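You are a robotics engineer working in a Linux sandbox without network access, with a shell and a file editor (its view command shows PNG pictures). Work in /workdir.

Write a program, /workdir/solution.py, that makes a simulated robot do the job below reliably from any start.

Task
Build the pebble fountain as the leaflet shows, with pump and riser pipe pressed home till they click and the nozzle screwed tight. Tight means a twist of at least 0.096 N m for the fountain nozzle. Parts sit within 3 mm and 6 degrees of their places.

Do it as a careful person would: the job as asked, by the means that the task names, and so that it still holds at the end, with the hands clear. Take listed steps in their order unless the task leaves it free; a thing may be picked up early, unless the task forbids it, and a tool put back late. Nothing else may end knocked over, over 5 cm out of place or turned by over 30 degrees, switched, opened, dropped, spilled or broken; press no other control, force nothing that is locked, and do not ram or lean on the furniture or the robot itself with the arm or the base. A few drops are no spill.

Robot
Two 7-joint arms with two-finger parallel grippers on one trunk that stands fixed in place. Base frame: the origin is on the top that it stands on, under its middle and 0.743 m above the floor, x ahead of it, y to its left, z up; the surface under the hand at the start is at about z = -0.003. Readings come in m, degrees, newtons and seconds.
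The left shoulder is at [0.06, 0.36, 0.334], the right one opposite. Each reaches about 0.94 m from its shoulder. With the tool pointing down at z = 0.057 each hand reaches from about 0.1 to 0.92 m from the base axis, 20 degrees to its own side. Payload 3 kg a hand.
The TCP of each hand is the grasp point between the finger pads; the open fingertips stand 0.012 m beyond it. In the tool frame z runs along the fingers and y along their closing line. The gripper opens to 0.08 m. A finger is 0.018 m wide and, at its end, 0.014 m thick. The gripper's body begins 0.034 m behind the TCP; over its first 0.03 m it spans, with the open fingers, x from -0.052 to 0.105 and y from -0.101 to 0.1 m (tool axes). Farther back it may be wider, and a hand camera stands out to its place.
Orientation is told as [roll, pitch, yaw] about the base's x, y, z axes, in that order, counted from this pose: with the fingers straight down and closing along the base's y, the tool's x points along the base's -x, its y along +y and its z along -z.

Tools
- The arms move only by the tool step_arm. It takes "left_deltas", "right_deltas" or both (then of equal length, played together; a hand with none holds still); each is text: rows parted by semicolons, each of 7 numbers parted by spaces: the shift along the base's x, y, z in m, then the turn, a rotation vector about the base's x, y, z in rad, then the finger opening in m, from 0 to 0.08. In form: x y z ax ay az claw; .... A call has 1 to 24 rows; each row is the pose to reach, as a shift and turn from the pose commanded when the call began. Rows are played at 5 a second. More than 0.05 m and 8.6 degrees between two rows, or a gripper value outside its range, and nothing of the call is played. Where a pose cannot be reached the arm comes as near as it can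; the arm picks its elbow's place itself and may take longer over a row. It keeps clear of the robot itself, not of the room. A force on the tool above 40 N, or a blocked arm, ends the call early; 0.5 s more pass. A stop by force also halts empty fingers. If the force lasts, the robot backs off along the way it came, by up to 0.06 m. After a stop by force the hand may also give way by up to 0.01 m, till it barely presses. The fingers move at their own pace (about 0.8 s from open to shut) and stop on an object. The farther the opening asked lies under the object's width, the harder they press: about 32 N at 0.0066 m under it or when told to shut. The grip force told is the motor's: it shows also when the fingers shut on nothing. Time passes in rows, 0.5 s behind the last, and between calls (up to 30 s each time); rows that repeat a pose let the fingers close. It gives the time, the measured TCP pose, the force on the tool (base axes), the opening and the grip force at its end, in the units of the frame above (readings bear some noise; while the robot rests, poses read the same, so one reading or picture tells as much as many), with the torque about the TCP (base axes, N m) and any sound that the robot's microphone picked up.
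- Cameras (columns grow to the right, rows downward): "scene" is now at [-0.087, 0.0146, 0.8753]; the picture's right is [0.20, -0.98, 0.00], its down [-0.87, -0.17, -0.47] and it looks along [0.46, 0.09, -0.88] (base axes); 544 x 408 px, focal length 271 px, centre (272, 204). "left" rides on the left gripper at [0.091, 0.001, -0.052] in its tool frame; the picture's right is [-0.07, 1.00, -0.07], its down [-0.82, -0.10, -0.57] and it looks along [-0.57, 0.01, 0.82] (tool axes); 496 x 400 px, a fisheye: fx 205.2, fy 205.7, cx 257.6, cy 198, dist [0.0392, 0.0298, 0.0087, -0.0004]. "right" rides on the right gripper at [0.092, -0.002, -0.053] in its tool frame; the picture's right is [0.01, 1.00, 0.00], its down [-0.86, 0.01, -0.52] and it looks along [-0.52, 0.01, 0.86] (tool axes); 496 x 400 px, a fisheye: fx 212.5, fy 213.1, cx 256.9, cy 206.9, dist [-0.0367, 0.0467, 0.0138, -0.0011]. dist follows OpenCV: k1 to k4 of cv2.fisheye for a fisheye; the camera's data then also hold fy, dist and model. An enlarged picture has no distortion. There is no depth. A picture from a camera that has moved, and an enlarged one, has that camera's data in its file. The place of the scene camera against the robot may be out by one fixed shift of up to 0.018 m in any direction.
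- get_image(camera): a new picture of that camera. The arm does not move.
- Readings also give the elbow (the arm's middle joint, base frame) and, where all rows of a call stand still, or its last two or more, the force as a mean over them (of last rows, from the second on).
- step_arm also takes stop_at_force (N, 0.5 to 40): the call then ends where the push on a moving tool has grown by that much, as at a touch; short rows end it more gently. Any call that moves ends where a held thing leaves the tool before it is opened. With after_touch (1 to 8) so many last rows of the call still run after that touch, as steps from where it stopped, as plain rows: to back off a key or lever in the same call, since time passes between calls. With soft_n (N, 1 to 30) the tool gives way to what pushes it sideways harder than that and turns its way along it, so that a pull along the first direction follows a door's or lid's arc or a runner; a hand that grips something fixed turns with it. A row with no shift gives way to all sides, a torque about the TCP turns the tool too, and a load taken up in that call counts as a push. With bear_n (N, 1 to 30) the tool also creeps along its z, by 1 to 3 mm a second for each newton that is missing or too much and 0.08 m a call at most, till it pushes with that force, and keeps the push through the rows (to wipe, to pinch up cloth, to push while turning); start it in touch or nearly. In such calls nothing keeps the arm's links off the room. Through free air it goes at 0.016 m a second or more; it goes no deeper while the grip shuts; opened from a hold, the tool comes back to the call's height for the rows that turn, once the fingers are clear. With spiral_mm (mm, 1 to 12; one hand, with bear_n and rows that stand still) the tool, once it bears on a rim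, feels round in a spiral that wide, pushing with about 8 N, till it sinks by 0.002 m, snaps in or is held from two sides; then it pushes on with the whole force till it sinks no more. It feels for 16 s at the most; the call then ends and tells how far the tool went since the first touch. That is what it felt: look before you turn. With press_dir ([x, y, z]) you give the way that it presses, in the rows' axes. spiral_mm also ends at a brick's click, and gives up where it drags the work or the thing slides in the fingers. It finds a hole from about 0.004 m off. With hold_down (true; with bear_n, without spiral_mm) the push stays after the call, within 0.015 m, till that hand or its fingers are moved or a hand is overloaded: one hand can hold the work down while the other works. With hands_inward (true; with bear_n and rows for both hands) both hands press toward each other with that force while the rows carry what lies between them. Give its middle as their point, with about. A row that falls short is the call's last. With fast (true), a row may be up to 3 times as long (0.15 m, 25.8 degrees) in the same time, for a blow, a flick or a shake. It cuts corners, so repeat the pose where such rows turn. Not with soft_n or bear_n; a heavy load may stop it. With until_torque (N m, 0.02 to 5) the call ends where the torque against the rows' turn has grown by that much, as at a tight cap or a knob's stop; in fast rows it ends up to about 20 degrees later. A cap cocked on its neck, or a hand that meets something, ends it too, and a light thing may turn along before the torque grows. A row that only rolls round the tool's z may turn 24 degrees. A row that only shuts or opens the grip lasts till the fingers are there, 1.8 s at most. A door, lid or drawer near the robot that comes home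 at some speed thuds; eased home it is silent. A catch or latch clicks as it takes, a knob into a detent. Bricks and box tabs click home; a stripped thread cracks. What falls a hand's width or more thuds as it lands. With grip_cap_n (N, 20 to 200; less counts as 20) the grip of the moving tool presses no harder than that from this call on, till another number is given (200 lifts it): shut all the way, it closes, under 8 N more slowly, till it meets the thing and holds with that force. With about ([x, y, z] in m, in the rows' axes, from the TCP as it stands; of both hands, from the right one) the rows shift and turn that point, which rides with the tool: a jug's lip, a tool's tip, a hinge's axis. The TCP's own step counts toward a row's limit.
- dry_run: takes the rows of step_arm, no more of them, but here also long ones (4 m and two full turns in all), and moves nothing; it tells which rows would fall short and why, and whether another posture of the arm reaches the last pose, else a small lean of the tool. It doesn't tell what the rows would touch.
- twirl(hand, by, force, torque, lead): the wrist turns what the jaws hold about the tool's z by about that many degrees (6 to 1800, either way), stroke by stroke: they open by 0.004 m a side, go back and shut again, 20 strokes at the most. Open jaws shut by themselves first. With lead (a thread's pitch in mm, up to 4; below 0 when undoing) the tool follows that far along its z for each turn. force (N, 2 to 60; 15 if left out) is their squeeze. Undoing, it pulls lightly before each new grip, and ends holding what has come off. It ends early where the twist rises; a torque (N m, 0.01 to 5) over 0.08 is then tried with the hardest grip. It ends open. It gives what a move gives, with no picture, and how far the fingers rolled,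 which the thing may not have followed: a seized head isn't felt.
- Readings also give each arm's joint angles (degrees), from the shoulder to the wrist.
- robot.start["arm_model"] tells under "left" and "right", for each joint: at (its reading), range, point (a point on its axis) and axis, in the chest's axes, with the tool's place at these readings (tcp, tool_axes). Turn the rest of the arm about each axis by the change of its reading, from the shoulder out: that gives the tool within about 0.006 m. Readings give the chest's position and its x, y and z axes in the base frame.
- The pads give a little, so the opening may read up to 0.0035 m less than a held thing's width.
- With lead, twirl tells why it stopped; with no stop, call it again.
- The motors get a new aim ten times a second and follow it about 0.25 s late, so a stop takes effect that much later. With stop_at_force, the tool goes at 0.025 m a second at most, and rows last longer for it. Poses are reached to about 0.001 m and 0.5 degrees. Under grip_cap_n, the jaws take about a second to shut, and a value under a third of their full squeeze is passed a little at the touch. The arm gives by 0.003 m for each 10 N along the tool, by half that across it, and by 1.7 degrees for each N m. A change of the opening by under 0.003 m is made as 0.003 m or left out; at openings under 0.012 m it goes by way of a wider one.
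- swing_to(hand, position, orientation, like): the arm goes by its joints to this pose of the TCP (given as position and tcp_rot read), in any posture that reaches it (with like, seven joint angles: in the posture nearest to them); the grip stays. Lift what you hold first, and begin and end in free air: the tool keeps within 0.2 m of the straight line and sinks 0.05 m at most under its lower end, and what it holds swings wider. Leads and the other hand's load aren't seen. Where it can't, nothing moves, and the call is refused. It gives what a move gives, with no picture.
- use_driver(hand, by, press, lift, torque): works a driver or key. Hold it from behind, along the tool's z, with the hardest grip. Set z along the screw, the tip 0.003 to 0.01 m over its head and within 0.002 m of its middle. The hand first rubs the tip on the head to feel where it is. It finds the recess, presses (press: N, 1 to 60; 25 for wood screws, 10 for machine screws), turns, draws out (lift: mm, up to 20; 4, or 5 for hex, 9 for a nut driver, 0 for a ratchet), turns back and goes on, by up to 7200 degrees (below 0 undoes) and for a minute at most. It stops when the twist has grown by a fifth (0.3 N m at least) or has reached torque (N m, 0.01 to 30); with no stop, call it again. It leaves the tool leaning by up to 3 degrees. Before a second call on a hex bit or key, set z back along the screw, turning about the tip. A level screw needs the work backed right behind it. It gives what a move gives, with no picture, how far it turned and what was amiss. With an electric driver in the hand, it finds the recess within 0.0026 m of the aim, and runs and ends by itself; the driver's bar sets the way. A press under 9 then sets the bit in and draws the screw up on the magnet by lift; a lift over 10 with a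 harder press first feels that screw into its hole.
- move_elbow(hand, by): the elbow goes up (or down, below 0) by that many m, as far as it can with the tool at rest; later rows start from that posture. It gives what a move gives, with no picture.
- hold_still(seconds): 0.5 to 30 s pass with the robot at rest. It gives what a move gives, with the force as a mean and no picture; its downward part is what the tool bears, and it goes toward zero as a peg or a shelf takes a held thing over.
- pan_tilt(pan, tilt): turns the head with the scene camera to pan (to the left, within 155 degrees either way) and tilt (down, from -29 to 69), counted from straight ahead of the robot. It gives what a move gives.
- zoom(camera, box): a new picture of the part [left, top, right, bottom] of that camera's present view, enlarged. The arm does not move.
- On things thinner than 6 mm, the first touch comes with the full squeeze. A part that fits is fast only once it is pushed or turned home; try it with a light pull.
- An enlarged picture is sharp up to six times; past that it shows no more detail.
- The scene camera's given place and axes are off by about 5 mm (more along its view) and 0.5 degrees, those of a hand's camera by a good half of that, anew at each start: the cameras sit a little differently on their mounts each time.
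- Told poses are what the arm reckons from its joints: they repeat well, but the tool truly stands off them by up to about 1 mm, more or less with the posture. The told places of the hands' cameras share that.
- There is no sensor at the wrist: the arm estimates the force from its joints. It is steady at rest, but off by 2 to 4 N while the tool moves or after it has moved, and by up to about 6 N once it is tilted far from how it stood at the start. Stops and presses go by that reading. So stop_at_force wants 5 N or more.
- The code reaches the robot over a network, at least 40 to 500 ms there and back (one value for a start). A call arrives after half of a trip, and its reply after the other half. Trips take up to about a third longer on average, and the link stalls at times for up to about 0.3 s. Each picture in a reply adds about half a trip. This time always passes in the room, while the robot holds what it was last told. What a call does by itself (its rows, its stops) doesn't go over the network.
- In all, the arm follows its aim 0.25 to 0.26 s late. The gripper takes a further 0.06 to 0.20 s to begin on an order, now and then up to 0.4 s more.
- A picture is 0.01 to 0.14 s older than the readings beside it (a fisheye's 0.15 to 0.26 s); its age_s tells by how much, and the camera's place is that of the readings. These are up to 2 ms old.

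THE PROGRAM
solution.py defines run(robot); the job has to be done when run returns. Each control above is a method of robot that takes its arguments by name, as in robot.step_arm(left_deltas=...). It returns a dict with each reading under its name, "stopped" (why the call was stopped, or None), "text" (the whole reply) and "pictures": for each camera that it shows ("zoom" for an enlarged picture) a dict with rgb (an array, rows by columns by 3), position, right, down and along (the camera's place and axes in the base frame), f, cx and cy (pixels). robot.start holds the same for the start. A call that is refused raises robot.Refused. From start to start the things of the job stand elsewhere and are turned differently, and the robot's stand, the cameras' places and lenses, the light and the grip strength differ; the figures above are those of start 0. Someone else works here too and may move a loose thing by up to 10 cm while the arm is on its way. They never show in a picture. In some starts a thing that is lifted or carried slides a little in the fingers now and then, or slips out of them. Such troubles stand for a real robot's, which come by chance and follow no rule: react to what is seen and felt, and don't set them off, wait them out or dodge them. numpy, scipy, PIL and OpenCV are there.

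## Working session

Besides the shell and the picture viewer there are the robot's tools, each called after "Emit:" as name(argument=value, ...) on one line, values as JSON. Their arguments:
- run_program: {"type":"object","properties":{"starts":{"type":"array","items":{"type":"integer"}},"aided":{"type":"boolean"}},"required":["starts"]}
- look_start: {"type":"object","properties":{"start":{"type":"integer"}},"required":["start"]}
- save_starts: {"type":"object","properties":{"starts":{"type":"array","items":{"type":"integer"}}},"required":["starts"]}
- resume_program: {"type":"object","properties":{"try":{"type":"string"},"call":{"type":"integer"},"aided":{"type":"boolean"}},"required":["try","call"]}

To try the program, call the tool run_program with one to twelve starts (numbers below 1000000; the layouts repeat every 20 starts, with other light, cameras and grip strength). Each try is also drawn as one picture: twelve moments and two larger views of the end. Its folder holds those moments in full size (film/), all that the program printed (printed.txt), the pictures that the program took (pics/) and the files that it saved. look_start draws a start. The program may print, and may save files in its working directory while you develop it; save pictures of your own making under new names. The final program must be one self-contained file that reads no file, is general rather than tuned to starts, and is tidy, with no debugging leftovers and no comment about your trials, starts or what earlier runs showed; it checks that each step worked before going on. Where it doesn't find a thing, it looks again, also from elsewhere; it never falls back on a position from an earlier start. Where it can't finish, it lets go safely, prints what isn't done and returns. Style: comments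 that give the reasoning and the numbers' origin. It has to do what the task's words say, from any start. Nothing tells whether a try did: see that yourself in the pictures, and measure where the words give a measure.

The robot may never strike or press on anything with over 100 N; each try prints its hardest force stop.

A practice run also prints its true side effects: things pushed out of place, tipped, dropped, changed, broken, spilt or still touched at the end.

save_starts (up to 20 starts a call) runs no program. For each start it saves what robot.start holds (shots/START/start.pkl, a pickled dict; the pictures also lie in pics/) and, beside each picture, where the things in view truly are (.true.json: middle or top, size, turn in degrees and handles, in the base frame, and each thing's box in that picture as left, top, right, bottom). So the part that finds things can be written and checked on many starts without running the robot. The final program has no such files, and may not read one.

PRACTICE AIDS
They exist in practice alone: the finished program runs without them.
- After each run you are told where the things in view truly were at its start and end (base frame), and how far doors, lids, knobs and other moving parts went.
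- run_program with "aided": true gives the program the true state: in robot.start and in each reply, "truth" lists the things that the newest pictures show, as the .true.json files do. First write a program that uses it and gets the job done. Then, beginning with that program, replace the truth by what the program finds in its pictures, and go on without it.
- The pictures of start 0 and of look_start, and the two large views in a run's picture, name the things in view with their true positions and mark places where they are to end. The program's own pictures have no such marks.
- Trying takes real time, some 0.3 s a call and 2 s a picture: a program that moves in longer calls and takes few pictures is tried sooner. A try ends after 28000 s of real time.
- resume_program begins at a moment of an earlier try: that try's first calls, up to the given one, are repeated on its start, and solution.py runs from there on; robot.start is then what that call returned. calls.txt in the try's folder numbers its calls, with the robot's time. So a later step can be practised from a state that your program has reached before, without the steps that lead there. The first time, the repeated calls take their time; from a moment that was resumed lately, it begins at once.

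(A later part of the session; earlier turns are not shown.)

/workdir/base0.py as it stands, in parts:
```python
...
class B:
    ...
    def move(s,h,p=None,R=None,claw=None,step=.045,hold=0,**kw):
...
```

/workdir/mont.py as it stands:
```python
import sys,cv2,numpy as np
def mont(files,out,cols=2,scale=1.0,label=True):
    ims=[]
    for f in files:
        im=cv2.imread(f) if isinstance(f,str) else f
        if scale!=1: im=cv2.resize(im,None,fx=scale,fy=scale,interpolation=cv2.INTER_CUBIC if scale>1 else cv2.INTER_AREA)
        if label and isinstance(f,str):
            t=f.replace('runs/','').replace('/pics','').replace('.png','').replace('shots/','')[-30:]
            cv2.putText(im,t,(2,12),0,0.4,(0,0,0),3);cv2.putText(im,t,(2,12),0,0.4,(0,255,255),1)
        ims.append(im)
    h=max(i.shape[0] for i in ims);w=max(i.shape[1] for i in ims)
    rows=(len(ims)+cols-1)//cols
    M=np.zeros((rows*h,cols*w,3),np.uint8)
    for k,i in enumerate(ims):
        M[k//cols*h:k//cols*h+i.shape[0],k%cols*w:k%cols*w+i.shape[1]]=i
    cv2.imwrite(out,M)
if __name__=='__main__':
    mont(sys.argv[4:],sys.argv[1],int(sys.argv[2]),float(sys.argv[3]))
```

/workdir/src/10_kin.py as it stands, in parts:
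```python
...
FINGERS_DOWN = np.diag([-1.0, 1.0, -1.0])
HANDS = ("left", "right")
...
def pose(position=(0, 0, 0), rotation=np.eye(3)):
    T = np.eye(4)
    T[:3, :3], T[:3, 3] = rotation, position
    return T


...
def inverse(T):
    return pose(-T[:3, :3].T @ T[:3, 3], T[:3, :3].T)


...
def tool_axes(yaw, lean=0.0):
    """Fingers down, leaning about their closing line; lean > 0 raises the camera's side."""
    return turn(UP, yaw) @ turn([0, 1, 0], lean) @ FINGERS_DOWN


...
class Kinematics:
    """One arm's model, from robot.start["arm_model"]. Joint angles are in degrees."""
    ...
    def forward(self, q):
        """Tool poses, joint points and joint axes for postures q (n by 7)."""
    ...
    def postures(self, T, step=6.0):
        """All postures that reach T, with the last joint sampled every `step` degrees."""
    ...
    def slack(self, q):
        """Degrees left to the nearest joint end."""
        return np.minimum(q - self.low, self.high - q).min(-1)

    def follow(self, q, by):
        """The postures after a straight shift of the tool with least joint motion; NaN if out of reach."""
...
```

```bash
cd /workdir; cat > src/20_cam.py <<'E'


# ---------------------------------------------------------------- pictures

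class Picture:
    """A picture with its camera. `mount` is the correction to the camera's told pose."""

    def __init__(self, data, mount=np.eye(4), tool=None, opening=0.0):
        self.rgb = np.ascontiguousarray(data["rgb"], np.uint8)
        self.size = np.array(self.rgb.shape[1::-1])
        self.told = pose(data["position"], np.array([data["right"], data["down"], data["along"]]).T)
        self.T = self.told @ mount
        self.focal = np.array([data["f"], data.get("fy", data["f"])])
        self.centre = np.array([data["cx"], data["cy"]]) - 0.5  # told from the picture's corner
        self.dist = data.get("dist")
        self.tool, self.opening = tool, opening

    @property
    def eye(self):
        return self.T[:3, 3]

    def project(self, points):
        """Pixels of base-frame points; those behind the camera land far outside."""
        c = (np.asarray(points, float) - self.eye) @ self.T[:3, :3]
        if self.dist is None:
            return self.centre + self.focal * c[..., :2] / np.maximum(c[..., 2:], 1e-4)
        r = np.hypot(c[..., 0], c[..., 1]) + 1e-12
        a = np.minimum(np.arctan2(r, c[..., 2]), 1.6)
        a = a * np.polyval(np.r_[self.dist[::-1], 1], a * a)
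        return self.centre + self.focal * c[..., :2] * (a / r)[..., None]

    def holds(self, pixels, margin=0):
        return np.all((pixels >= margin) & (pixels <= self.size - 1 - margin), -1)

    def sample(self, pixels, image=None):
        return cv2.remap(self.rgb if image is None else image,
                         np.clip(pixels, -9, 9999).astype(np.float32), None, cv2.INTER_LINEAR,
                         borderMode=cv2.BORDER_REPLICATE)
E
cat src/10_kin.py src/20_cam.py > solution.py; cat >> solution.py <<'E'
import pickle
def run(robot):
    K={h:Kinematics(robot.start,h) for h in HANDS}
    rows={}
    for h in HANDS:
        p=robot.start[h+'_position']
        rows[h+'_deltas']=';'.join('%.4f 0 %.4f 0 0 0 0.08'%(min(0,.5-p[0])*j/6,(.42-p[2])*j/6) for j in range(1,7))
    r=robot.step_arm(**rows)
    def swing(h,q):
        T=K[h].forward(q)[0][0]
        r=robot.swing_to(hand=h,position=T[:3,3].tolist(),orientation=Rotation.from_matrix(T[:3,:3]@FINGERS_DOWN).as_euler('xyz',degrees=True).tolist(),like=[float(v) for v in q])
        return r
    for h in HANDS: r=swing(h,[-35,-35,0,130,0,85,0])
    robot.pan_tilt(pan=0,tilt=66)
    D={'scene':robot.get_image(camera='scene')['pictures']['scene'],'tiles':[],'hand':[]}
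    pic=Picture(D['scene'])
    for x in (.17,.62):
        for y in (-.6,-.2,.2,.6):
            uv=pic.project([[x+a*.24,y+b*.22,0] for a in(-1,1) for b in(-1,1)])
            box=np.r_[np.clip(uv.min(0),0,pic.size),np.clip(uv.max(0),0,pic.size)].round().astype(int).tolist()
            D['tiles'].append(robot.zoom(camera='scene',box=box)['pictures']['zoom'])
    for h,s in zip(HANDS,(1,-1)):
        D['hand'].append(robot.get_image(camera=h)['pictures'][h])
        for p,yaw in (([.55,.52*s,.42],15*s),([.55,.15*s,.42],-20*s)):
            q=K[h].postures(pose(p,tool_axes(yaw,15))); q=q[np.argmin(abs(q[:,2])+abs(q[:,4]))]
            swing(h,q); D['hand'].append(robot.get_image(camera=h)['pictures'][h])
        swing(h,[-35,-35,0,130,0,85,0])
    pickle.dump(D,open('survey.pkl','wb'))
E
```

```text
(no output)
```

Emit:
run_program(starts=[20,21,22,23,24,25,26,27,28,29,30,31])

```text
start 20: the program ran to its end; ended at 35 s after 25 calls; force stops 0; side effects: none; picture: runs/007_start20/film.png
truly, at the start (base frame, m): fountain basin middle [0.407, 0.142, 0.028], turned -100.0 degrees; filter cartridge middle [0.433, 0.315, 0.014], turned -65.0 degrees; filter cartridge middle [0.247, 0.255, 0.014], turned 7.0 degrees; fountain deck middle [0.295, 0.474, 0.007], turned -22.0 degrees; candle cup middle [0.118, -0.174, 0.004], turned -132.0 degrees; tea light middle [0.478, -0.278, 0.005], turned -15.0 degrees; candle cup middle [0.297, -0.242, 0.004], turned 72.0 degrees; tea light middle [0.246, 0.032, 0.005], turned 12.0 degrees; grey pebble middle [0.361, -0.14, 0.006], turned 149.0 degrees; spacer ring middle [0.495, 0.598, 0.003], turned -51.0 degrees; red pebble middle [0.183, -0.261, 0.006], turned -8.0 degrees; spacer ring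 middle [0.652, 0.47, 0.003], turned 73.0 degrees; white pebble middle [0.506, -0.077, 0.006], turned 171.0 degrees; spacer ring middle [0.679, 0.259, 0.003], turned 88.0 degrees; black pebble middle [0.519, 0.063, 0.006], turned -14.0 degrees; spacer ring middle [0.287, 0.141, 0.003], turned -160.0 degrees
truly, at the end (base frame, m): fountain basin middle [0.407, 0.142, 0.028], turned -100.0 degrees; filter cartridge middle [0.433, 0.315, 0.014], turned -65.0 degrees; filter cartridge middle [0.247, 0.255, 0.014], turned 7.0 degrees; fountain deck middle [0.295, 0.474, 0.007], turned -22.0 degrees; candle cup middle [0.118, -0.174, 0.004], turned -132.0 degrees; tea light middle [0.478, -0.278, 0.005], turned -15.0 degrees; candle cup middle [0.297, -0.242, 0.004], turned 72.0 degrees; tea light middle [0.246, 0.032, 0.005], turned 12.0 degrees; grey pebble middle [0.361, -0.14, 0.006], turned 149.0 degrees; spacer ring middle [0.495, 0.598, 0.003], turned -51.0 degrees; red pebble middle [0.183, -0.261, 0.006], turned -8.0 degrees; spacer ring middle [0.652, 0.47, 0.003], turned 73.0 degrees; white pebble middle [0.506, -0.077, 0.006], turned 171.0 degrees; spacer ring middle [0.679, 0.259, 0.003], turned 88.0 degrees; black pebble middle [0.519, 0.063, 0.006], turned -14.0 degrees; spacer ring middle [0.287, 0.141, 0.003], turned -160.0 degrees

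start 21: the program ran to its end; ended at 32 s after 25 calls; force stops 0; side effects: none; picture: runs/007_start21/film.png
truly, at the start (base frame, m): fountain basin middle [0.375, 0.143, 0.03], turned -98.0 degrees; filter cartridge middle [0.501, 0.022, 0.015], turned 147.0 degrees; filter cartridge middle [0.202, 0.015, 0.015], turned -48.0 degrees; fountain deck middle [0.208, 0.479, 0.008], turned -91.0 degrees; candle cup middle [0.361, -0.188, 0.005], turned -77.0 degrees; tea light middle [0.22, -0.067, 0.006], turned 49.0 degrees; candle cup middle [0.423, -0.064, 0.005], turned -138.0 degrees; tea light middle [0.511, -0.138, 0.006], turned -137.0 degrees; grey pebble middle [0.354, -0.277, 0.007], turned -178.0 degrees; red pebble middle [0.124, -0.058, 0.007], turned -17.0 degrees; spacer ring middle [0.555, 0.246, 0.004], turned -122.0 degrees; white pebble middle [0.459, -0.196, 0.007], turned -156.0 degrees; spacer ring middle [0.4, 0.619, 0.004], turned -30.0 degrees; black pebble middle [0.062, -0.222, 0.007], turned 93.0 degrees; spacer ring middle [0.402, 0.487, 0.014], turned 64.0 degrees; yellow pebble middle [0.486, 0.089, 0.006], turned 80.0 degrees
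truly, at the end (base frame, m): fountain basin middle [0.375, 0.143, 0.03], turned -98.0 degrees; filter cartridge middle [0.501, 0.022, 0.015], turned 147.0 degrees; filter cartridge middle [0.202, 0.015, 0.015], turned -48.0 degrees; fountain deck middle [0.208, 0.479, 0.008], turned -91.0 degrees; candle cup middle [0.361, -0.188, 0.005], turned -77.0 degrees; tea light middle [0.22, -0.067, 0.006], turned 49.0 degrees; candle cup middle [0.423, -0.064, 0.005], turned -138.0 degrees; tea light middle [0.511, -0.138, 0.006], turned -137.0 degrees; grey pebble middle [0.354, -0.277, 0.007], turned -178.0 degrees; spacer ring middle [0.198, 0.199, 0.004], turned -166.0 degrees; red pebble middle [0.124, -0.058, 0.007], turned -17.0 degrees; spacer ring middle [0.555, 0.246, 0.004], turned -122.0 degrees; white pebble middle [0.459, -0.196, 0.007], turned -156.0 degrees; spacer ring middle [0.4, 0.619, 0.004], turned -30.0 degrees; black pebble middle [0.062, -0.222, 0.007], turned 93.0 degrees; spacer ring middle [0.402, 0.487, 0.014], turned 64.0 degrees

start 22: the program ran to its end; ended at 25 s after 25 calls; force stops 0; side effects: none; picture: runs/007_start22/film.png
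truly, at the start (base frame, m): fountain basin middle [0.367, -0.01, 0.024], turned -91.0 degrees; filter cartridge middle [0.111, 0.184, 0.01], turned 76.0 degrees; filter cartridge middle [0.184, -0.439, 0.01], turned 149.0 degrees; fountain deck middle [0.235, 0.338, 0.003], turned -102.0 degrees; candle cup middle [0.525, -0.012, -0.001], turned -158.0 degrees; tea light middle [0.488, -0.104, 0.001], turned -155.0 degrees; candle cup middle [0.176, -0.298, -0.001], turned -75.0 degrees; tea light middle [0.552, -0.314, 0.001], turned -140.0 degrees; grey pebble middle [0.413, -0.482, 0.002], turned 54.0 degrees; spacer ring middle [0.462, 0.237, 0.009], turned 5.0 degrees; red pebble middle [0.3, -0.227, 0.002], turned 93.0 degrees; spacer ring middle [0.547, 0.209, -0.001], turned 115.0 degrees; white pebble middle [0.437, -0.295, 0.001], turned -123.0 degrees; spacer ring middle [0.481, 0.105, -0.001], turned 130.0 degrees; black pebble middle [0.187, -0.025, 0.001], turned -109.0 degrees; spacer ring middle [0.569, 0.086, -0.001], turned 100.0 degrees
truly, at the end (base frame, m): fountain basin middle [0.367, -0.01, 0.024], turned -91.0 degrees; filter cartridge middle [0.111, 0.184, 0.01], turned 76.0 degrees; filter cartridge middle [0.184, -0.439, 0.01], turned 149.0 degrees; fountain deck middle [0.235, 0.338, 0.003], turned -102.0 degrees; candle cup middle [0.525, -0.012, -0.001], turned -158.0 degrees; tea light middle [0.488, -0.104, 0.001], turned -155.0 degrees; candle cup middle [0.176, -0.298, -0.001], turned -75.0 degrees; tea light middle [0.552, -0.314, 0.001], turned -140.0 degrees; grey pebble middle [0.413, -0.482, 0.002], turned 54.0 degrees; spacer ring middle [0.462, 0.237, 0.009], turned 5.0 degrees; red pebble middle [0.3, -0.227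, 0.002], turned 93.0 degrees; spacer ring middle [0.547, 0.209, -0.001], turned 115.0 degrees; white pebble middle [0.437, -0.295, 0.001], turned -123.0 degrees; spacer ring middle [0.481, 0.105, -0.001], turned 130.0 degrees; black pebble middle [0.187, -0.025, 0.001], turned -109.0 degrees; spacer ring middle [0.569, 0.086, -0.001], turned 100.0 degrees

start 23: the program ran to its end; ended at 25 s after 25 calls; force stops 0; side effects: none; picture: runs/007_start23/film.png
truly, at the start (base frame, m): fountain basin middle [0.393, -0.2, 0.028], turned -86.0 degrees; filter cartridge middle [0.157, 0.071, 0.013], turned -146.0 degrees; filter cartridge middle [0.213, 0.057, 0.013], turned 145.0 degrees; fountain deck middle [0.174, 0.204, 0.007], turned 13.0 degrees; candle cup middle [0.365, -0.537, 0.003], turned 70.0 degrees; tea light middle [0.518, -0.231, 0.005], turned -16.0 degrees; candle cup middle [0.296, -0.428, 0.003], turned -164.0 degrees; tea light middle [0.401, -0.364, 0.005], turned 141.0 degrees; grey pebble middle [0.515, -0.359, 0.006], turned -175.0 degrees; spacer ring middle [0.495, -0.072, 0.003], turned -129.0 degrees; red pebble middle [0.443, -0.511, 0.006], turned 117.0 degrees; spacer ring middle [0.581, 0.185, 0.003], turned -125.0 degrees; white pebble middle [0.259, -0.529, 0.005], turned -125.0 degrees; spacer ring middle [0.356, 0.037, 0.003], turned -64.0 degrees; black pebble middle [0.516, -0.666, 0.005], turned -163.0 degrees; spacer ring middle [0.549, -0.014, 0.003], turned 2.0 degrees
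truly, at the end (base frame, m): fountain basin middle [0.393, -0.2, 0.028], turned -86.0 degrees; filter cartridge middle [0.157, 0.071, 0.013], turned -146.0 degrees; filter cartridge middle [0.213, 0.057, 0.013], turned 145.0 degrees; fountain deck middle [0.174, 0.204, 0.007], turned 13.0 degrees; candle cup middle [0.365, -0.537, 0.003], turned 70.0 degrees; tea light middle [0.518, -0.231, 0.005], turned -16.0 degrees; candle cup middle [0.296, -0.428, 0.003], turned -164.0 degrees; tea light middle [0.401, -0.364, 0.005], turned 141.0 degrees; grey pebble middle [0.515, -0.359, 0.006], turned -175.0 degrees; spacer ring middle [0.495, -0.072, 0.003], turned -129.0 degrees; red pebble middle [0.443, -0.511, 0.006], turned 117.0 degrees; spacer ring middle [0.581, 0.185, 0.003], turned -125.0 degrees; white pebble middle [0.259, -0.529, 0.005], turned -125.0 degrees; spacer ring middle [0.356, 0.037, 0.003], turned -64.0 degrees; black pebble middle [0.516, -0.666, 0.005], turned -163.0 degrees; spacer ring middle [0.549, -0.014, 0.003], turned 2.0 degrees

start 24: the program ran to its end; ended at 24 s after 25 calls; force stops 0; side effects: none; picture: runs/007_start24/film.png
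truly, at the start (base frame, m): fountain basin middle [0.227, 0.113, 0.025], turned 5.0 degrees; filter cartridge middle [0.021, 0.199, 0.01], turned 131.0 degrees; filter cartridge middle [0.093, -0.111, 0.01], turned 179.0 degrees; fountain deck middle [0.21, 0.339, 0.004], turned -77.0 degrees; candle cup middle [0.46, -0.204, 0.0], turned -47.0 degrees; tea light middle [0.25, -0.037, 0.002], turned -12.0 degrees; candle cup middle [0.41, -0.281, 0.0], turned 4.0 degrees; tea light middle [0.43, 0.034, 0.002], turned -91.0 degrees; grey pebble middle [0.297, -0.156, 0.003], turned -87.0 degrees; red pebble middle [0.45, -0.113, 0.003], turned 151.0 degrees; white pebble middle [0.307, -0.273, 0.002], turned -51.0 degrees; spacer ring middle [0.458, 0.279, 0.0], turned -49.0 degrees; black pebble middle [0.122, -0.237, 0.002], turned 14.0 degrees; spacer ring middle [0.513, 0.427, 0.0], turned -62.0 degrees; yellow pebble middle [0.014, -0.155, 0.002], turned -79.0 degrees; fountain pump middle [0.182, -0.15, 0.013], turned 118.0 degrees
truly, at the end (base frame, m): fountain basin middle [0.227, 0.113, 0.025], turned 5.0 degrees; filter cartridge middle [0.021, 0.199, 0.01], turned 131.0 degrees; filter cartridge middle [0.093, -0.111, 0.01], turned 179.0 degrees; fountain deck middle [0.21, 0.339, 0.004], turned -77.0 degrees; candle cup middle [0.46, -0.204, 0.0], turned -47.0 degrees; tea light middle [0.25, -0.037, 0.002], turned -12.0 degrees; candle cup middle [0.41, -0.281, 0.0], turned 4.0 degrees; tea light middle [0.43, 0.034, 0.002], turned -91.0 degrees; grey pebble middle [0.297, -0.156, 0.003], turned -87.0 degrees; spacer ring middle [0.317, 0.509, 0.0], turned 162.0 degrees; red pebble middle [0.45, -0.113, 0.003], turned 151.0 degrees; spacer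 ring middle [0.343, 0.434, 0.009], turned -46.0 degrees; white pebble middle [0.307, -0.273, 0.002], turned -51.0 degrees; spacer ring middle [0.458, 0.279, 0.0], turned -49.0 degrees; black pebble middle [0.122, -0.237, 0.002], turned 14.0 degrees; spacer ring middle [0.513, 0.427, 0.0], turned -62.0 degrees

start 25: the program ran to its end; ended at 32 s after 25 calls; force stops 0; side effects: none; picture: runs/007_start25/film.png
truly, at the start (base frame, m): fountain basin middle [0.384, 0.085, 0.021], turned -107.0 degrees; filter cartridge middle [0.139, 0.061, 0.007], turned -85.0 degrees; filter cartridge middle [0.12, -0.19, 0.007], turned 1.0 degrees; fountain deck middle [0.255, 0.391, 0.001], turned 174.0 degrees; candle cup middle [0.242, -0.352, -0.003], turned -154.0 degrees; tea light middle [0.536, 0.119, -0.001], turned -148.0 degrees; candle cup middle [0.16, -0.264, -0.003], turned 88.0 degrees; tea light middle [0.533, 0.009, -0.001], turned 153.0 degrees; grey pebble middle [0.364, -0.153, 0.0], turned 33.0 degrees; spacer ring middle [0.546, 0.524, -0.003], turned 134.0 degrees; red pebble middle [0.375, -0.267, 0.0], turned -174.0 degrees; spacer ring middle [0.531, 0.241, -0.003], turned -157.0 degrees; white pebble middle [0.195, -0.127, -0.001], turned -156.0 degrees; spacer ring middle [0.591, 0.202, -0.003], turned -141.0 degrees; black pebble middle [0.012, -0.107, -0.001], turned -34.0 degrees; spacer ring middle [0.527, 0.182, -0.003], turned -91.0 degrees
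truly, at the end (base frame, m): fountain basin middle [0.384, 0.085, 0.021], turned -107.0 degrees; filter cartridge middle [0.139, 0.061, 0.007], turned -85.0 degrees; filter cartridge middle [0.12, -0.19, 0.007], turned 1.0 degrees; fountain deck middle [0.255, 0.391, 0.001], turned 174.0 degrees; candle cup middle [0.242, -0.352, -0.003], turned -154.0 degrees; tea light middle [0.536, 0.119, -0.001], turned -148.0 degrees; candle cup middle [0.16, -0.264, -0.003], turned 88.0 degrees; tea light middle [0.533, 0.009, -0.001], turned 153.0 degrees; grey pebble middle [0.364, -0.153, 0.0], turned 33.0 degrees; spacer ring middle [0.546, 0.524, -0.003], turned 134.0 degrees; red pebble middle [0.375, -0.267, 0.0], turned -174.0 degrees; spacer ring middle [0.531, 0.241, -0.003], turned -157.0 degrees; white pebble middle [0.195, -0.127, -0.001], turned -156.0 degrees; spacer ring middle [0.591, 0.202, -0.003], turned -141.0 degrees; black pebble middle [0.012, -0.107, -0.001], turned -34.0 degrees; spacer ring middle [0.527, 0.182, -0.003], turned -91.0 degrees

start 26: the program ran to its end; ended at 29 s after 25 calls; force stops 0; side effects: none; picture: runs/007_start26/film.png
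truly, at the start (base frame, m): fountain basin middle [0.374, 0.134, 0.021], turned -96.0 degrees; filter cartridge middle [0.243, 0.005, 0.007], turned -112.0 degrees; filter cartridge middle [0.244, 0.065, 0.007], turned -40.0 degrees; fountain deck middle [0.264, 0.456, 0.001], turned 17.0 degrees; candle cup middle [0.467, -0.162, -0.003], turned -90.0 degrees; tea light middle [0.493, -0.294, -0.001], turned 89.0 degrees; candle cup middle [0.227, -0.218, -0.003], turned -104.0 degrees; tea light middle [0.456, -0.232, -0.001], turned 121.0 degrees; grey pebble middle [0.317, -0.084, 0.0], turned -36.0 degrees; spacer ring middle [0.646, 0.506, -0.003], turned -24.0 degrees; red pebble middle [0.325, -0.207, 0.0], turned -109.0 degrees; spacer ring middle [0.679, 0.359, -0.003], turned -18.0 degrees; white pebble middle [0.12, 0.04, -0.001], turned -132.0 degrees; spacer ring middle [0.447, 0.339, 0.006], turned -121.0 degrees; black pebble middle [0.32, -0.344, -0.001], turned 148.0 degrees; spacer ring middle [0.513, 0.193, -0.003], turned 154.0 degrees
truly, at the end (base frame, m): fountain basin middle [0.374, 0.134, 0.021], turned -96.0 degrees; filter cartridge middle [0.243, 0.005, 0.007], turned -112.0 degrees; filter cartridge middle [0.244, 0.065, 0.007], turned -40.0 degrees; fountain deck middle [0.264, 0.456, 0.001], turned 17.0 degrees; candle cup middle [0.467, -0.162, -0.003], turned -90.0 degrees; tea light middle [0.493, -0.294, -0.001], turned 89.0 degrees; candle cup middle [0.227, -0.218, -0.003], turned -104.0 degrees; tea light middle [0.456, -0.232, -0.001], turned 121.0 degrees; grey pebble middle [0.317, -0.084, 0.0], turned -36.0 degrees; spacer ring middle [0.646, 0.506, -0.003], turned -24.0 degrees; red pebble middle [0.325, -0.207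, 0.0], turned -109.0 degrees; spacer ring middle [0.679, 0.359, -0.003], turned -18.0 degrees; white pebble middle [0.12, 0.04, -0.001], turned -132.0 degrees; spacer ring middle [0.447, 0.339, 0.006], turned -121.0 degrees; black pebble middle [0.32, -0.344, -0.001], turned 148.0 degrees; spacer ring middle [0.513, 0.193, -0.003], turned 154.0 degrees

start 27: the program ran to its end; ended at 27 s after 25 calls; force stops 0; side effects: none; picture: runs/007_start27/film.png
truly, at the start (base frame, m): fountain basin middle [0.375, 0.102, 0.027], turned -88.0 degrees; filter cartridge middle [0.526, 0.213, 0.012], turned 159.0 degrees; filter cartridge middle [0.506, 0.118, 0.012], turned 140.0 degrees; fountain deck middle [0.347, 0.456, 0.005], turned -88.0 degrees; candle cup middle [0.405, -0.194, 0.002], turned -96.0 degrees; tea light middle [0.257, 0.036, 0.003], turned -87.0 degrees; candle cup middle [0.39, -0.315, 0.002], turned 94.0 degrees; tea light middle [0.299, -0.344, 0.003], turned 63.0 degrees; grey pebble middle [0.099, -0.174, 0.004], turned 128.0 degrees; spacer ring middle [0.579, 0.112, 0.001], turned -95.0 degrees; red pebble middle [0.26, -0.136, 0.004], turned -143.0 degrees; spacer ring middle [0.521, 0.028, 0.001], turned -33.0 degrees; white pebble middle [0.22, -0.254, 0.004], turned 45.0 degrees; spacer ring middle [0.499, 0.534, 0.001], turned -146.0 degrees; black pebble middle [0.107, -0.072, 0.004], turned 51.0 degrees; spacer ring middle [0.471, 0.493, 0.011], turned -158.0 degrees
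truly, at the end (base frame, m): fountain basin middle [0.375, 0.102, 0.027], turned -88.0 degrees; filter cartridge middle [0.526, 0.213, 0.012], turned 159.0 degrees; filter cartridge middle [0.506, 0.118, 0.012], turned 140.0 degrees; fountain deck middle [0.347, 0.456, 0.005], turned -88.0 degrees; candle cup middle [0.405, -0.194, 0.002], turned -96.0 degrees; tea light middle [0.257, 0.036, 0.003], turned -87.0 degrees; candle cup middle [0.39, -0.315, 0.002], turned 94.0 degrees; tea light middle [0.299, -0.344, 0.003], turned 63.0 degrees; grey pebble middle [0.099, -0.174, 0.004], turned 128.0 degrees; spacer ring middle [0.579, 0.112, 0.001], turned -95.0 degrees; red pebble middle [0.26, -0.136, 0.004], turned -143.0 degrees; spacer ring middle [0.521, 0.028, 0.001], turned -33.0 degrees; white pebble middle [0.22, -0.254, 0.004], turned 45.0 degrees; spacer ring middle [0.499, 0.534, 0.001], turned -146.0 degrees; black pebble middle [0.107, -0.072, 0.004], turned 51.0 degrees; spacer ring middle [0.471, 0.493, 0.011], turned -158.0 degrees

start 28: the program ran to its end; ended at 29 s after 25 calls; force stops 0; side effects: none; picture: runs/007_start28/film.png
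truly, at the start (base frame, m): fountain basin middle [0.41, 0.115, 0.026], turned -106.0 degrees; filter cartridge middle [0.271, -0.083, 0.011], turned 108.0 degrees; filter cartridge middle [0.187, 0.28, 0.011], turned 65.0 degrees; fountain deck middle [0.238, 0.52, 0.004], turned 81.0 degrees; candle cup middle [0.417, -0.08, 0.0], turned 173.0 degrees; tea light middle [0.405, -0.207, 0.002], turned -169.0 degrees; candle cup middle [0.497, -0.12, 0.0], turned 26.0 degrees; tea light middle [0.385, -0.326, 0.002], turned 112.0 degrees; grey pebble middle [0.286, -0.274, 0.003], turned -109.0 degrees; spacer ring middle [0.349, 0.296, 0.0], turned -160.0 degrees; red pebble middle [0.533, 0.067, 0.003], turned 38.0 degrees; spacer ring middle [0.466, 0.46, 0.01], turned -32.0 degrees; white pebble middle [0.094, 0.094, 0.002], turned 51.0 degrees; spacer ring middle [0.734, 0.317, 0.0], turned 177.0 degrees; black pebble middle [0.183, -0.246, 0.002], turned -162.0 degrees; spacer ring middle [0.636, 0.248, 0.0], turned -50.0 degrees
truly, at the end (base frame, m): fountain basin middle [0.41, 0.115, 0.026], turned -106.0 degrees; filter cartridge middle [0.271, -0.083, 0.011], turned 108.0 degrees; filter cartridge middle [0.187, 0.28, 0.011], turned 65.0 degrees; fountain deck middle [0.238, 0.52, 0.004], turned 81.0 degrees; candle cup middle [0.417, -0.08, 0.0], turned 173.0 degrees; tea light middle [0.405, -0.207, 0.002], turned -169.0 degrees; candle cup middle [0.497, -0.12, 0.0], turned 26.0 degrees; tea light middle [0.385, -0.326, 0.002], turned 112.0 degrees; grey pebble middle [0.286, -0.274, 0.003], turned -109.0 degrees; spacer ring middle [0.349, 0.296, 0.0], turned -160.0 degrees; red pebble middle [0.533, 0.067, 0.003], turned 38.0 degrees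; spacer ring middle [0.466, 0.46, 0.01], turned -32.0 degrees; white pebble middle [0.094, 0.094, 0.002], turned 51.0 degrees; spacer ring middle [0.734, 0.317, 0.0], turned 177.0 degrees; black pebble middle [0.183, -0.246, 0.002], turned -162.0 degrees; spacer ring middle [0.636, 0.248, 0.0], turned -50.0 degrees

start 29: the program ran to its end; ended at 22 s after 25 calls; force stops 0; side effects: none; picture: runs/007_start29/film.png
truly, at the start (base frame, m): fountain basin middle [0.406, 0.021, 0.022], turned -105.0 degrees; filter cartridge middle [0.106, 0.16, 0.008], turned 121.0 degrees; filter cartridge middle [0.36, -0.15, 0.008], turned 174.0 degrees; fountain deck middle [0.325, 0.361, 0.001], turned 100.0 degrees; candle cup middle [0.422, -0.19, -0.002], turned 154.0 degrees; tea light middle [0.249, -0.446, -0.001], turned -108.0 degrees; candle cup middle [0.503, -0.344, -0.002], turned -28.0 degrees; tea light middle [0.449, -0.273, -0.001], turned 76.0 degrees; grey pebble middle [0.383, -0.381, 0.0], turned 89.0 degrees; spacer ring middle [0.649, 0.107, -0.003], turned -14.0 degrees; red pebble middle [0.099, -0.122, 0.0], turned 120.0 degrees; spacer ring middle [0.722, 0.259, -0.003], turned 169.0 degrees; white pebble middle [0.514, -0.171, 0.0], turned -119.0 degrees; spacer ring middle [0.538, 0.114, -0.003], turned -40.0 degrees; black pebble middle [0.24, -0.307, 0.0], turned 84.0 degrees; spacer ring middle [0.365, 0.203, -0.003], turned 64.0 degrees
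truly, at the end (base frame, m): fountain basin middle [0.406, 0.021, 0.022], turned -105.0 degrees; filter cartridge middle [0.106, 0.16, 0.008], turned 121.0 degrees; filter cartridge middle [0.36, -0.15, 0.008], turned 174.0 degrees; fountain deck middle [0.325, 0.361, 0.001], turned 100.0 degrees; candle cup middle [0.422, -0.19, -0.002], turned 154.0 degrees; tea light middle [0.249, -0.446, -0.001], turned -108.0 degrees; candle cup middle [0.503, -0.344, -0.002], turned -28.0 degrees; tea light middle [0.449, -0.273, -0.001], turned 76.0 degrees; grey pebble middle [0.383, -0.381, 0.0], turned 89.0 degrees; spacer ring middle [0.649, 0.107, -0.003], turned -14.0 degrees; red pebble middle [0.099, -0.122, 0.0], turned 120.0 degrees; spacer ring middle [0.722, 0.259, -0.003], turned 169.0 degrees; white pebble middle [0.514, -0.171, 0.0], turned -119.0 degrees; spacer ring middle [0.538, 0.114, -0.003], turned -40.0 degrees; black pebble middle [0.24, -0.307, 0.0], turned 84.0 degrees; spacer ring middle [0.365, 0.203, -0.003], turned 64.0 degrees

start 30: the program ran to its end; ended at 22 s after 25 calls; force stops 0; side effects: none; picture: runs/007_start30/film.png
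truly, at the start (base frame, m): fountain basin middle [0.336, 0.132, 0.03], turned -81.0 degrees; filter cartridge middle [0.123, 0.173, 0.016], turned 19.0 degrees; filter cartridge middle [0.16, 0.128, 0.016], turned -107.0 degrees; fountain deck middle [0.224, 0.416, 0.009], turned 100.0 degrees; candle cup middle [0.215, 0.013, 0.006], turned 102.0 degrees; tea light middle [0.367, -0.055, 0.007], turned -116.0 degrees; candle cup middle [0.202, -0.366, 0.006], turned -124.0 degrees; tea light middle [0.42, -0.127, 0.007], turned -107.0 degrees; grey pebble middle [0.279, -0.125, 0.008], turned -67.0 degrees; spacer ring middle [0.522, 0.305, 0.005], turned -61.0 degrees; red pebble middle [0.521, -0.16, 0.008], turned 25.0 degrees; spacer ring middle [0.538, 0.466, 0.005], turned -64.0 degrees; white pebble middle [0.502, 0.106, 0.008], turned 152.0 degrees; spacer ring middle [0.526, 0.248, 0.005], turned -88.0 degrees; black pebble middle [0.369, -0.221, 0.008], turned 16.0 degrees; spacer ring middle [0.47, 0.269, 0.005], turned 87.0 degrees
truly, at the end (base frame, m): fountain basin middle [0.336, 0.132, 0.03], turned -81.0 degrees; filter cartridge middle [0.123, 0.173, 0.016], turned 19.0 degrees; filter cartridge middle [0.16, 0.128, 0.016], turned -107.0 degrees; fountain deck middle [0.224, 0.416, 0.009], turned 100.0 degrees; candle cup middle [0.215, 0.013, 0.006], turned 102.0 degrees; tea light middle [0.367, -0.055, 0.007], turned -116.0 degrees; candle cup middle [0.202, -0.366, 0.006], turned -124.0 degrees; tea light middle [0.42, -0.127, 0.007], turned -107.0 degrees; grey pebble middle [0.279, -0.125, 0.008], turned -67.0 degrees; spacer ring middle [0.522, 0.305, 0.005], turned -61.0 degrees; red pebble middle [0.521, -0.16, 0.008], turned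 25.0 degrees; spacer ring middle [0.538, 0.466, 0.005], turned -64.0 degrees; white pebble middle [0.502, 0.106, 0.008], turned 152.0 degrees; spacer ring middle [0.526, 0.248, 0.005], turned -88.0 degrees; black pebble middle [0.369, -0.221, 0.008], turned 16.0 degrees; spacer ring middle [0.47, 0.269, 0.005], turned 87.0 degrees

start 31: the program ran to its end; ended at 25 s after 25 calls; force stops 0; side effects: none; picture: runs/007_start31/film.png
truly, at the start (base frame, m): fountain basin middle [0.314, 0.058, 0.024], turned -92.0 degrees; filter cartridge middle [0.45, -0.109, 0.009], turned 92.0 degrees; filter cartridge middle [0.187, -0.029, 0.009], turned -93.0 degrees; fountain deck middle [0.281, 0.336, 0.002], turned -89.0 degrees; candle cup middle [0.172, -0.26, -0.001], turned 153.0 degrees; tea light middle [0.461, 0.192, 0.0], turned -29.0 degrees; candle cup middle [0.474, -0.259, -0.001], turned 142.0 degrees; tea light middle [0.442, -0.339, 0.0], turned 160.0 degrees; grey pebble middle [0.328, -0.257, 0.001], turned -84.0 degrees; spacer ring middle [0.571, 0.408, -0.002], turned -141.0 degrees; red pebble middle [0.199, -0.145, 0.001], turned -92.0 degrees; spacer ring middle [0.517, 0.153, -0.002], turned -147.0 degrees; white pebble middle [0.362, -0.161, 0.001], turned -92.0 degrees; spacer ring middle [0.076, 0.241, -0.002], turned 141.0 degrees; black pebble middle [0.226, -0.428, 0.001], turned 147.0 degrees; spacer ring middle [0.638, 0.145, -0.002], turned -122.0 degrees
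truly, at the end (base frame, m): fountain basin middle [0.314, 0.058, 0.024], turned -92.0 degrees; filter cartridge middle [0.45, -0.109, 0.009], turned 92.0 degrees; filter cartridge middle [0.187, -0.029, 0.009], turned -93.0 degrees; fountain deck middle [0.281, 0.336, 0.002], turned -89.0 degrees; candle cup middle [0.172, -0.26, -0.001], turned 153.0 degrees; tea light middle [0.461, 0.192, 0.0], turned -29.0 degrees; candle cup middle [0.474, -0.259, -0.001], turned 142.0 degrees; tea light middle [0.442, -0.339, 0.0], turned 160.0 degrees; grey pebble middle [0.328, -0.257, 0.001], turned -84.0 degrees; spacer ring middle [0.571, 0.408, -0.002], turned -141.0 degrees; red pebble middle [0.199, -0.145, 0.001], turned -92.0 degrees; spacer ring middle [0.517, 0.153, -0.002], turned -147.0 degrees; white pebble middle [0.362, -0.161, 0.001], turned -92.0 degrees; spacer ring middle [0.076, 0.241, -0.002], turned 141.0 degrees; black pebble middle [0.226, -0.428, 0.001], turned 147.0 degrees; spacer ring middle [0.638, 0.145, -0.002], turned -122.0 degrees
```

```bash
cd /workdir; ls runs/*start21; du -sh runs; df -h . | tail -1
```

```text
calls.txt
film
film.png
pics
printed.txt
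solution.py
survey.pkl
266M	runs
/dev/vda        252G  1.7G   80G   3% /
```

```bash
cd /workdir
cat > t2.py <<'E'
exec(open('src/10_kin.py').read());exec(open('src/20_cam.py').read())
import pickle,glob
from mont import mont
X,Y=np.meshgrid(np.arange(.86,-.07,-.001),np.arange(.82,-.82,-.001),indexing='ij')
G=np.stack([X,Y,0*X+.005],-1)
ims=[];hs=[]
for d in sorted(glob.glob('runs/007_*')):
    D=pickle.load(open(d+'/survey.pkl','rb'))
    M=np.zeros(X.shape+(3,),np.uint8);best=np.zeros(X.shape)
    for t in D['tiles']:
        p=Picture(t);uv=p.project(G);m=np.minimum(uv,p.size-1-uv).min(-1)
        s=m>best;M[s]=p.sample(uv)[s];best[s]=m[s]
    cv2.imwrite('tmp/m%s.png'%d[-2:],M[:,:,::-1]);ims.append('tmp/m%s.png'%d[-2:])
    if d[-2:]=='23': hs=[h['rgb'][:,:,::-1] for h in D['hand']]
print([t['f'] for t in D['tiles']])
mont(ims[:6],'tmp/a.png',2,.5)
mont(hs,'tmp/b.png',6,.55)
E
python3 t2.py
```

```text
[784.1, 784.1, 777.9, 784.1, 1071.0, 1135.6, 1135.6, 1071.0]
```

View /workdir/tmp/a.png

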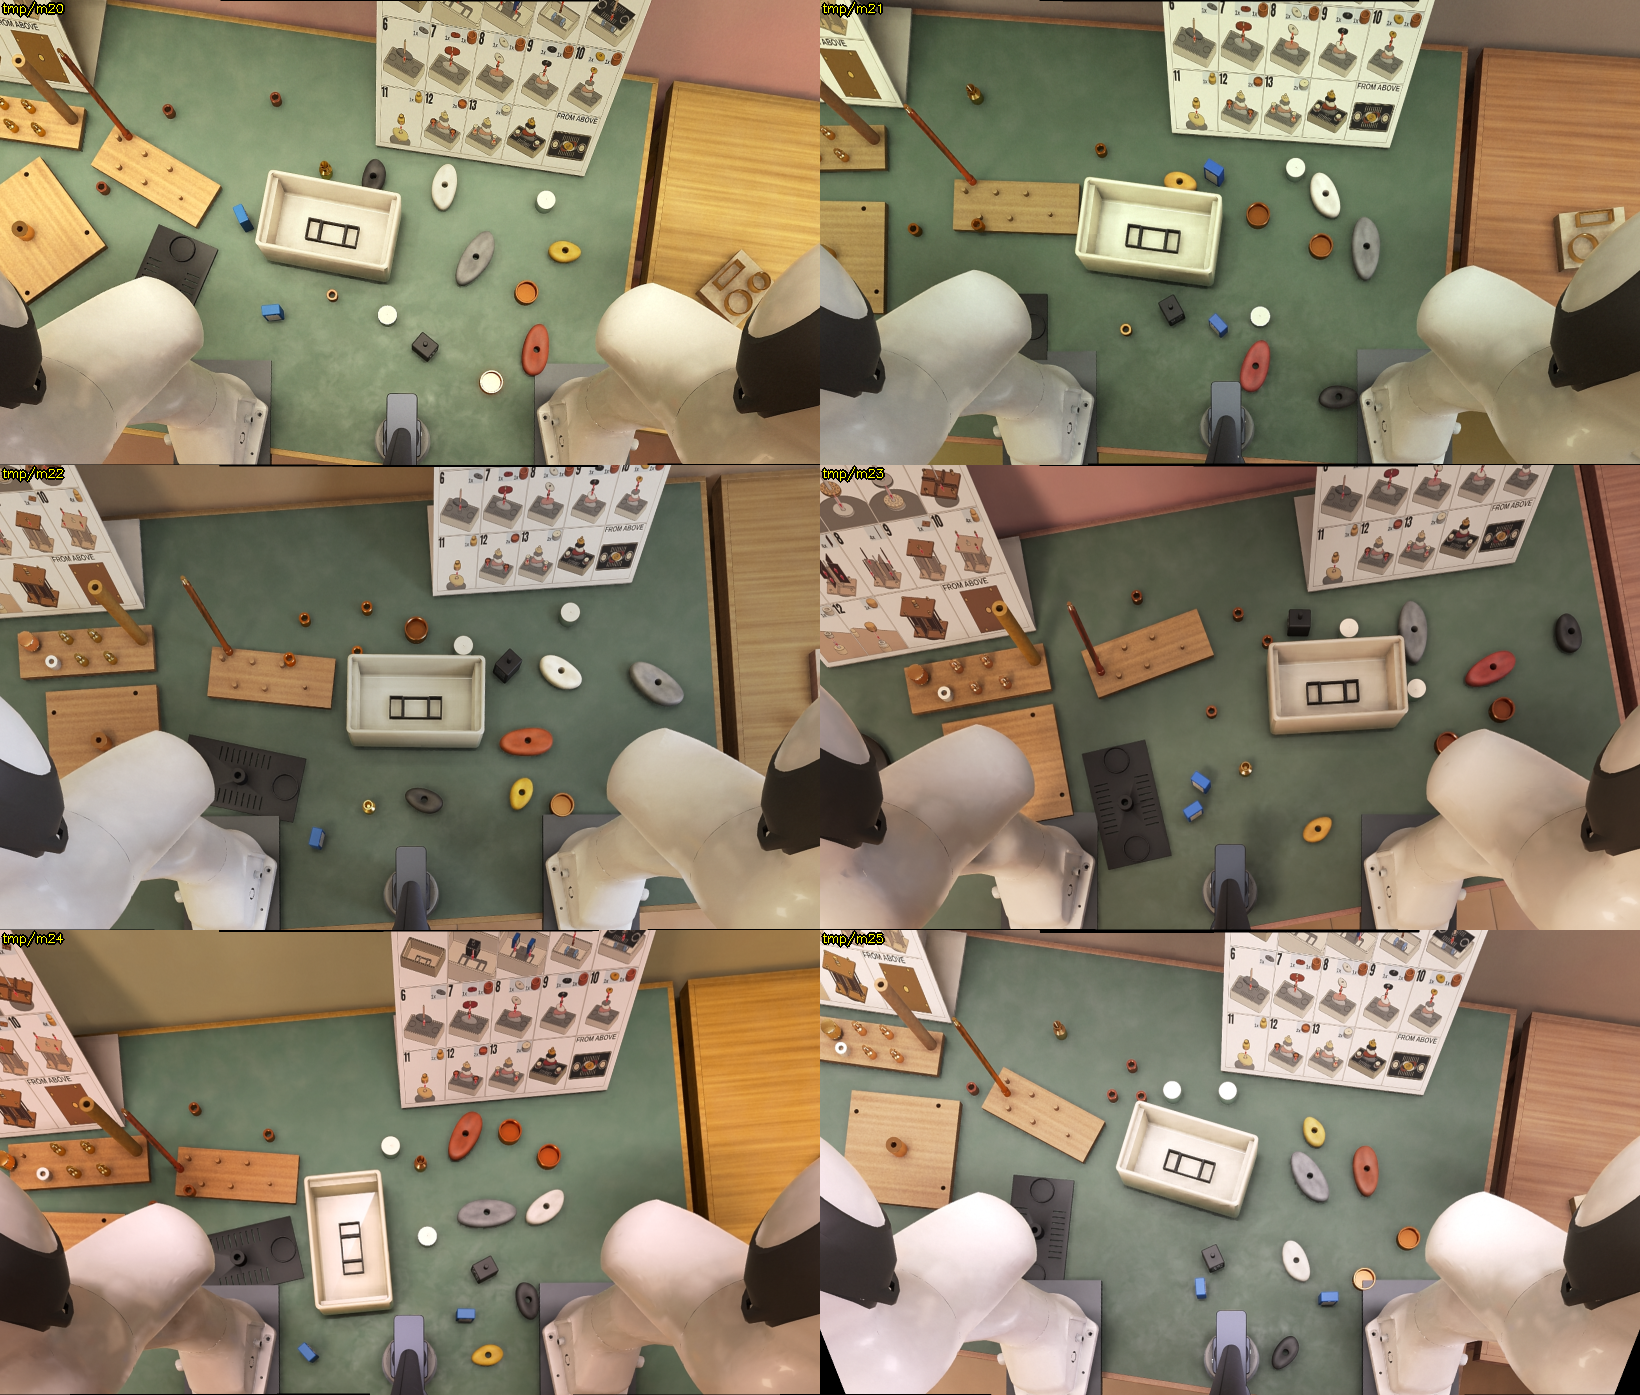

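```bash
cd /workdir; cat base0.py src/10_kin.py src/20_cam.py > solution.py; cat >> solution.py <<'E'
def run(robot):
    K={h:Kinematics(robot.start,h) for h in HANDS}
    b=B(robot)
    cam=Picture(robot.start['pictures']['left']); mount=inverse(pose(*b.pose('left')))@cam.told
    def swing(h,q):
        T=K[h].forward(q)[0][0]
        b.last=robot.swing_to(hand=h,position=T[:3,3].tolist(),orientation=Rotation.from_matrix(T[:3,:3]@FINGERS_DOWN).as_euler('xyz',degrees=True).tolist(),like=[float(v) for v in q])
    b.move('right',[.5,-.33,.42]);swing('right',[-35,-35,0,130,0,85,0])
    D={};k=K['left'];seen={}
    def view(name,P,yaw,lean,dist,size,extra=()):
        R=tool_axes(yaw,lean);C=pose((0,0,0),R)@mount
        T=pose(np.array(P)-dist*C[:3,2]-C[:3,3],R)
        up=max(0,.3-T[2,3])
        q=k.postures(T)
        if not len(q): return print('no',name,yaw,lean)
        q2=k.follow(q,[0,0,up]); sl=np.nan_to_num(np.minimum(k.slack(q),k.slack(q2)),nan=-99)
        i=np.argmax(np.minimum(sl,12)-.03*abs(q-k.at)[:,:6].sum(1))
        if sl[i]<4: return print('no',name,yaw,lean)
        p,_=b.pose('left');b.move('left',[p[0],p[1],max(.3,p[2])])
        try: swing('left',q2[i])
        except robot.Refused as e: return print(name,yaw,lean,e)
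        b.move('left',T[:3,3],R)
        for PP,ss in ((P,size),)+tuple(extra):
            cam.T=pose(*b.pose('left'))@mount;u,v=cam.project(PP);s=ss/dist*cam.focal[0]/2
            r=robot.zoom(camera='left',box=[int(max(0,u-s)),int(max(0,v-s)),int(min(496,u+s)),int(min(400,v+s))])
            D.setdefault(name,[]).append((r['pictures']['zoom'],pose(*b.pose('left'))))
            for t in r['truth']:
                if t['name'] not in seen: seen[t['name']]=t
    V=lambda y0:[(y0,30),(y0+90,0),(y0-90,0),(y0,-20),(y0+150,30)]
    for y,l in V(-10)+[(-100,30),(80,30),(-10,0),(170,0)]: view('basin',[.407,.142,.003],y,l,.2,.12,[([.407,.142,.03],.31)])
    for y,l in V(-60): view('pump',[.177,-.039,.015],y,l,.16,.08)
    for y,l in V(-60): view('light',[.246,.032,.005],y,l,.16,.06)
    for y,l in V(-60): view('cup',[.297,-.242,.005],y,l,.16,.07)
    for n,P in (('grey',[.361,-.14,.005]),('red',[.183,-.261,.005]),('white',[.506,-.077,.005]),('black',[.519,.063,.005]),('yellow',[.379,-.317,.005])):
        for y,l in ((-60,25),(-20,-15)): view(n,P,y,l,.2,.14)
    for y,l in V(-20): view('nozzle',[.536,.163,.007],y,l,.17,.055)
    for y,l in V(0): view('filter',[.433,.315,.014],y,l,.17,.07)
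    for y,l in V(0)[:4]: view('ring',[.679,.259,.003],y,l,.15,.05)
    for y,l in [(20,0),(-60,0),(20,-25),(-60,-25),(70,-10)]: view('pipe',[.5965,.558,.165],y,l,.17,.06,[([.5965,.558,.01],.05),([.5965,.558,.1],.15)])
    for y,l in V(20): view('deck',[.295,.474,.003],y,l,.3,.28,[([.295,.474,.01],.09)])
    pickle.dump(D,open('dims.pkl','wb'))
    for n,t in seen.items():
        if 'pump' in n or 'pipe' in n or 'nozz' in n or 'yell' in n: print(t)
    print(list(seen))
E
```

```text
(no output)
```

Emit:
run_program(starts=[20], aided=true)

```text
start 20: the program ran to its end; ended at 497 s after 227 calls; force stops 1, the hardest at 91 N; side effects: none; picture: runs/008_start20/film.png
truly, at the start (base frame, m): fountain basin middle [0.407, 0.142, 0.028], turned -100.0 degrees; filter cartridge middle [0.433, 0.315, 0.014], turned -65.0 degrees; filter cartridge middle [0.247, 0.255, 0.014], turned 7.0 degrees; fountain deck middle [0.295, 0.474, 0.007], turned -22.0 degrees; candle cup middle [0.118, -0.174, 0.004], turned -132.0 degrees; tea light middle [0.478, -0.278, 0.005], turned -15.0 degrees; candle cup middle [0.297, -0.242, 0.004], turned 72.0 degrees; tea light middle [0.246, 0.032, 0.005], turned 12.0 degrees; grey pebble middle [0.361, -0.14, 0.006], turned 149.0 degrees; spacer ring middle [0.495, 0.598, 0.003], turned -51.0 degrees; red pebble middle [0.183, -0.261, 0.006], turned -8.0 degrees; spacer ring middle [0.652, 0.47, 0.003], turned 73.0 degrees; white pebble middle [0.506, -0.077, 0.006], turned 171.0 degrees; spacer ring middle [0.679, 0.259, 0.003], turned 88.0 degrees; black pebble middle [0.519, 0.063, 0.006], turned -14.0 degrees; spacer ring middle [0.287, 0.141, 0.003], turned -160.0 degrees
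truly, at the end (base frame, m): fountain basin middle [0.407, 0.142, 0.028], turned -100.0 degrees; filter cartridge middle [0.433, 0.315, 0.014], turned -65.0 degrees; filter cartridge middle [0.247, 0.255, 0.014], turned 7.0 degrees; fountain deck middle [0.295, 0.474, 0.007], turned -22.0 degrees; candle cup middle [0.118, -0.174, 0.004], turned -132.0 degrees; tea light middle [0.478, -0.278, 0.005], turned -15.0 degrees; candle cup middle [0.297, -0.242, 0.004], turned 72.0 degrees; tea light middle [0.246, 0.032, 0.005], turned 12.0 degrees; grey pebble middle [0.361, -0.14, 0.006], turned 149.0 degrees; spacer ring middle [0.495, 0.598, 0.003], turned -51.0 degrees; red pebble middle [0.183, -0.261, 0.006], turned -8.0 degrees; spacer ring middle [0.652, 0.47, 0.003], turned 73.0 degrees; white pebble middle [0.506, -0.077, 0.006], turned 171.0 degrees; spacer ring middle [0.679, 0.259, 0.003], turned 88.0 degrees; black pebble middle [0.519, 0.063, 0.006], turned -14.0 degrees; spacer ring middle [0.287, 0.141, 0.003], turned -160.0 degrees
no cup -60 30
red -60 25 it found no way there; nothing moved
red -20 -15 it found no way there; nothing moved
no yellow -60 25
no filter 150 30
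no deck 110 0
no deck 20 -20
no deck 170 30
['fountain basin', 'filter cartridge', 'fountain deck', 'candle cup', 'tea light', 'grey pebble', 'spacer ring', 'red pebble', 'white pebble', 'black pebble']
```

```bash
cd /workdir; grep -v -E "s (zoom|step_arm|swing_to)$" runs/008_start20/calls.txt | cut -c1-200; cat > t3.py <<'E'
exec(open('src/10_kin.py').read());exec(open('src/20_cam.py').read())
import pickle
from mont import mont
D=pickle.load(open('runs/008_start20/dims.pkl','rb'))
ims=[]
for n,v in D.items():
    for i,(p,T) in enumerate(v):
        im=cv2.resize(p['rgb'][::-1,::-1,::-1],(130,130),interpolation=cv2.INTER_AREA);cv2.putText(im,n+str(i),(1,10),0,.4,(0,255,255));ims.append(im)
mont(ims,'tmp/a.png',12)
E
python3 t3.py
```

```text
(no output)
```

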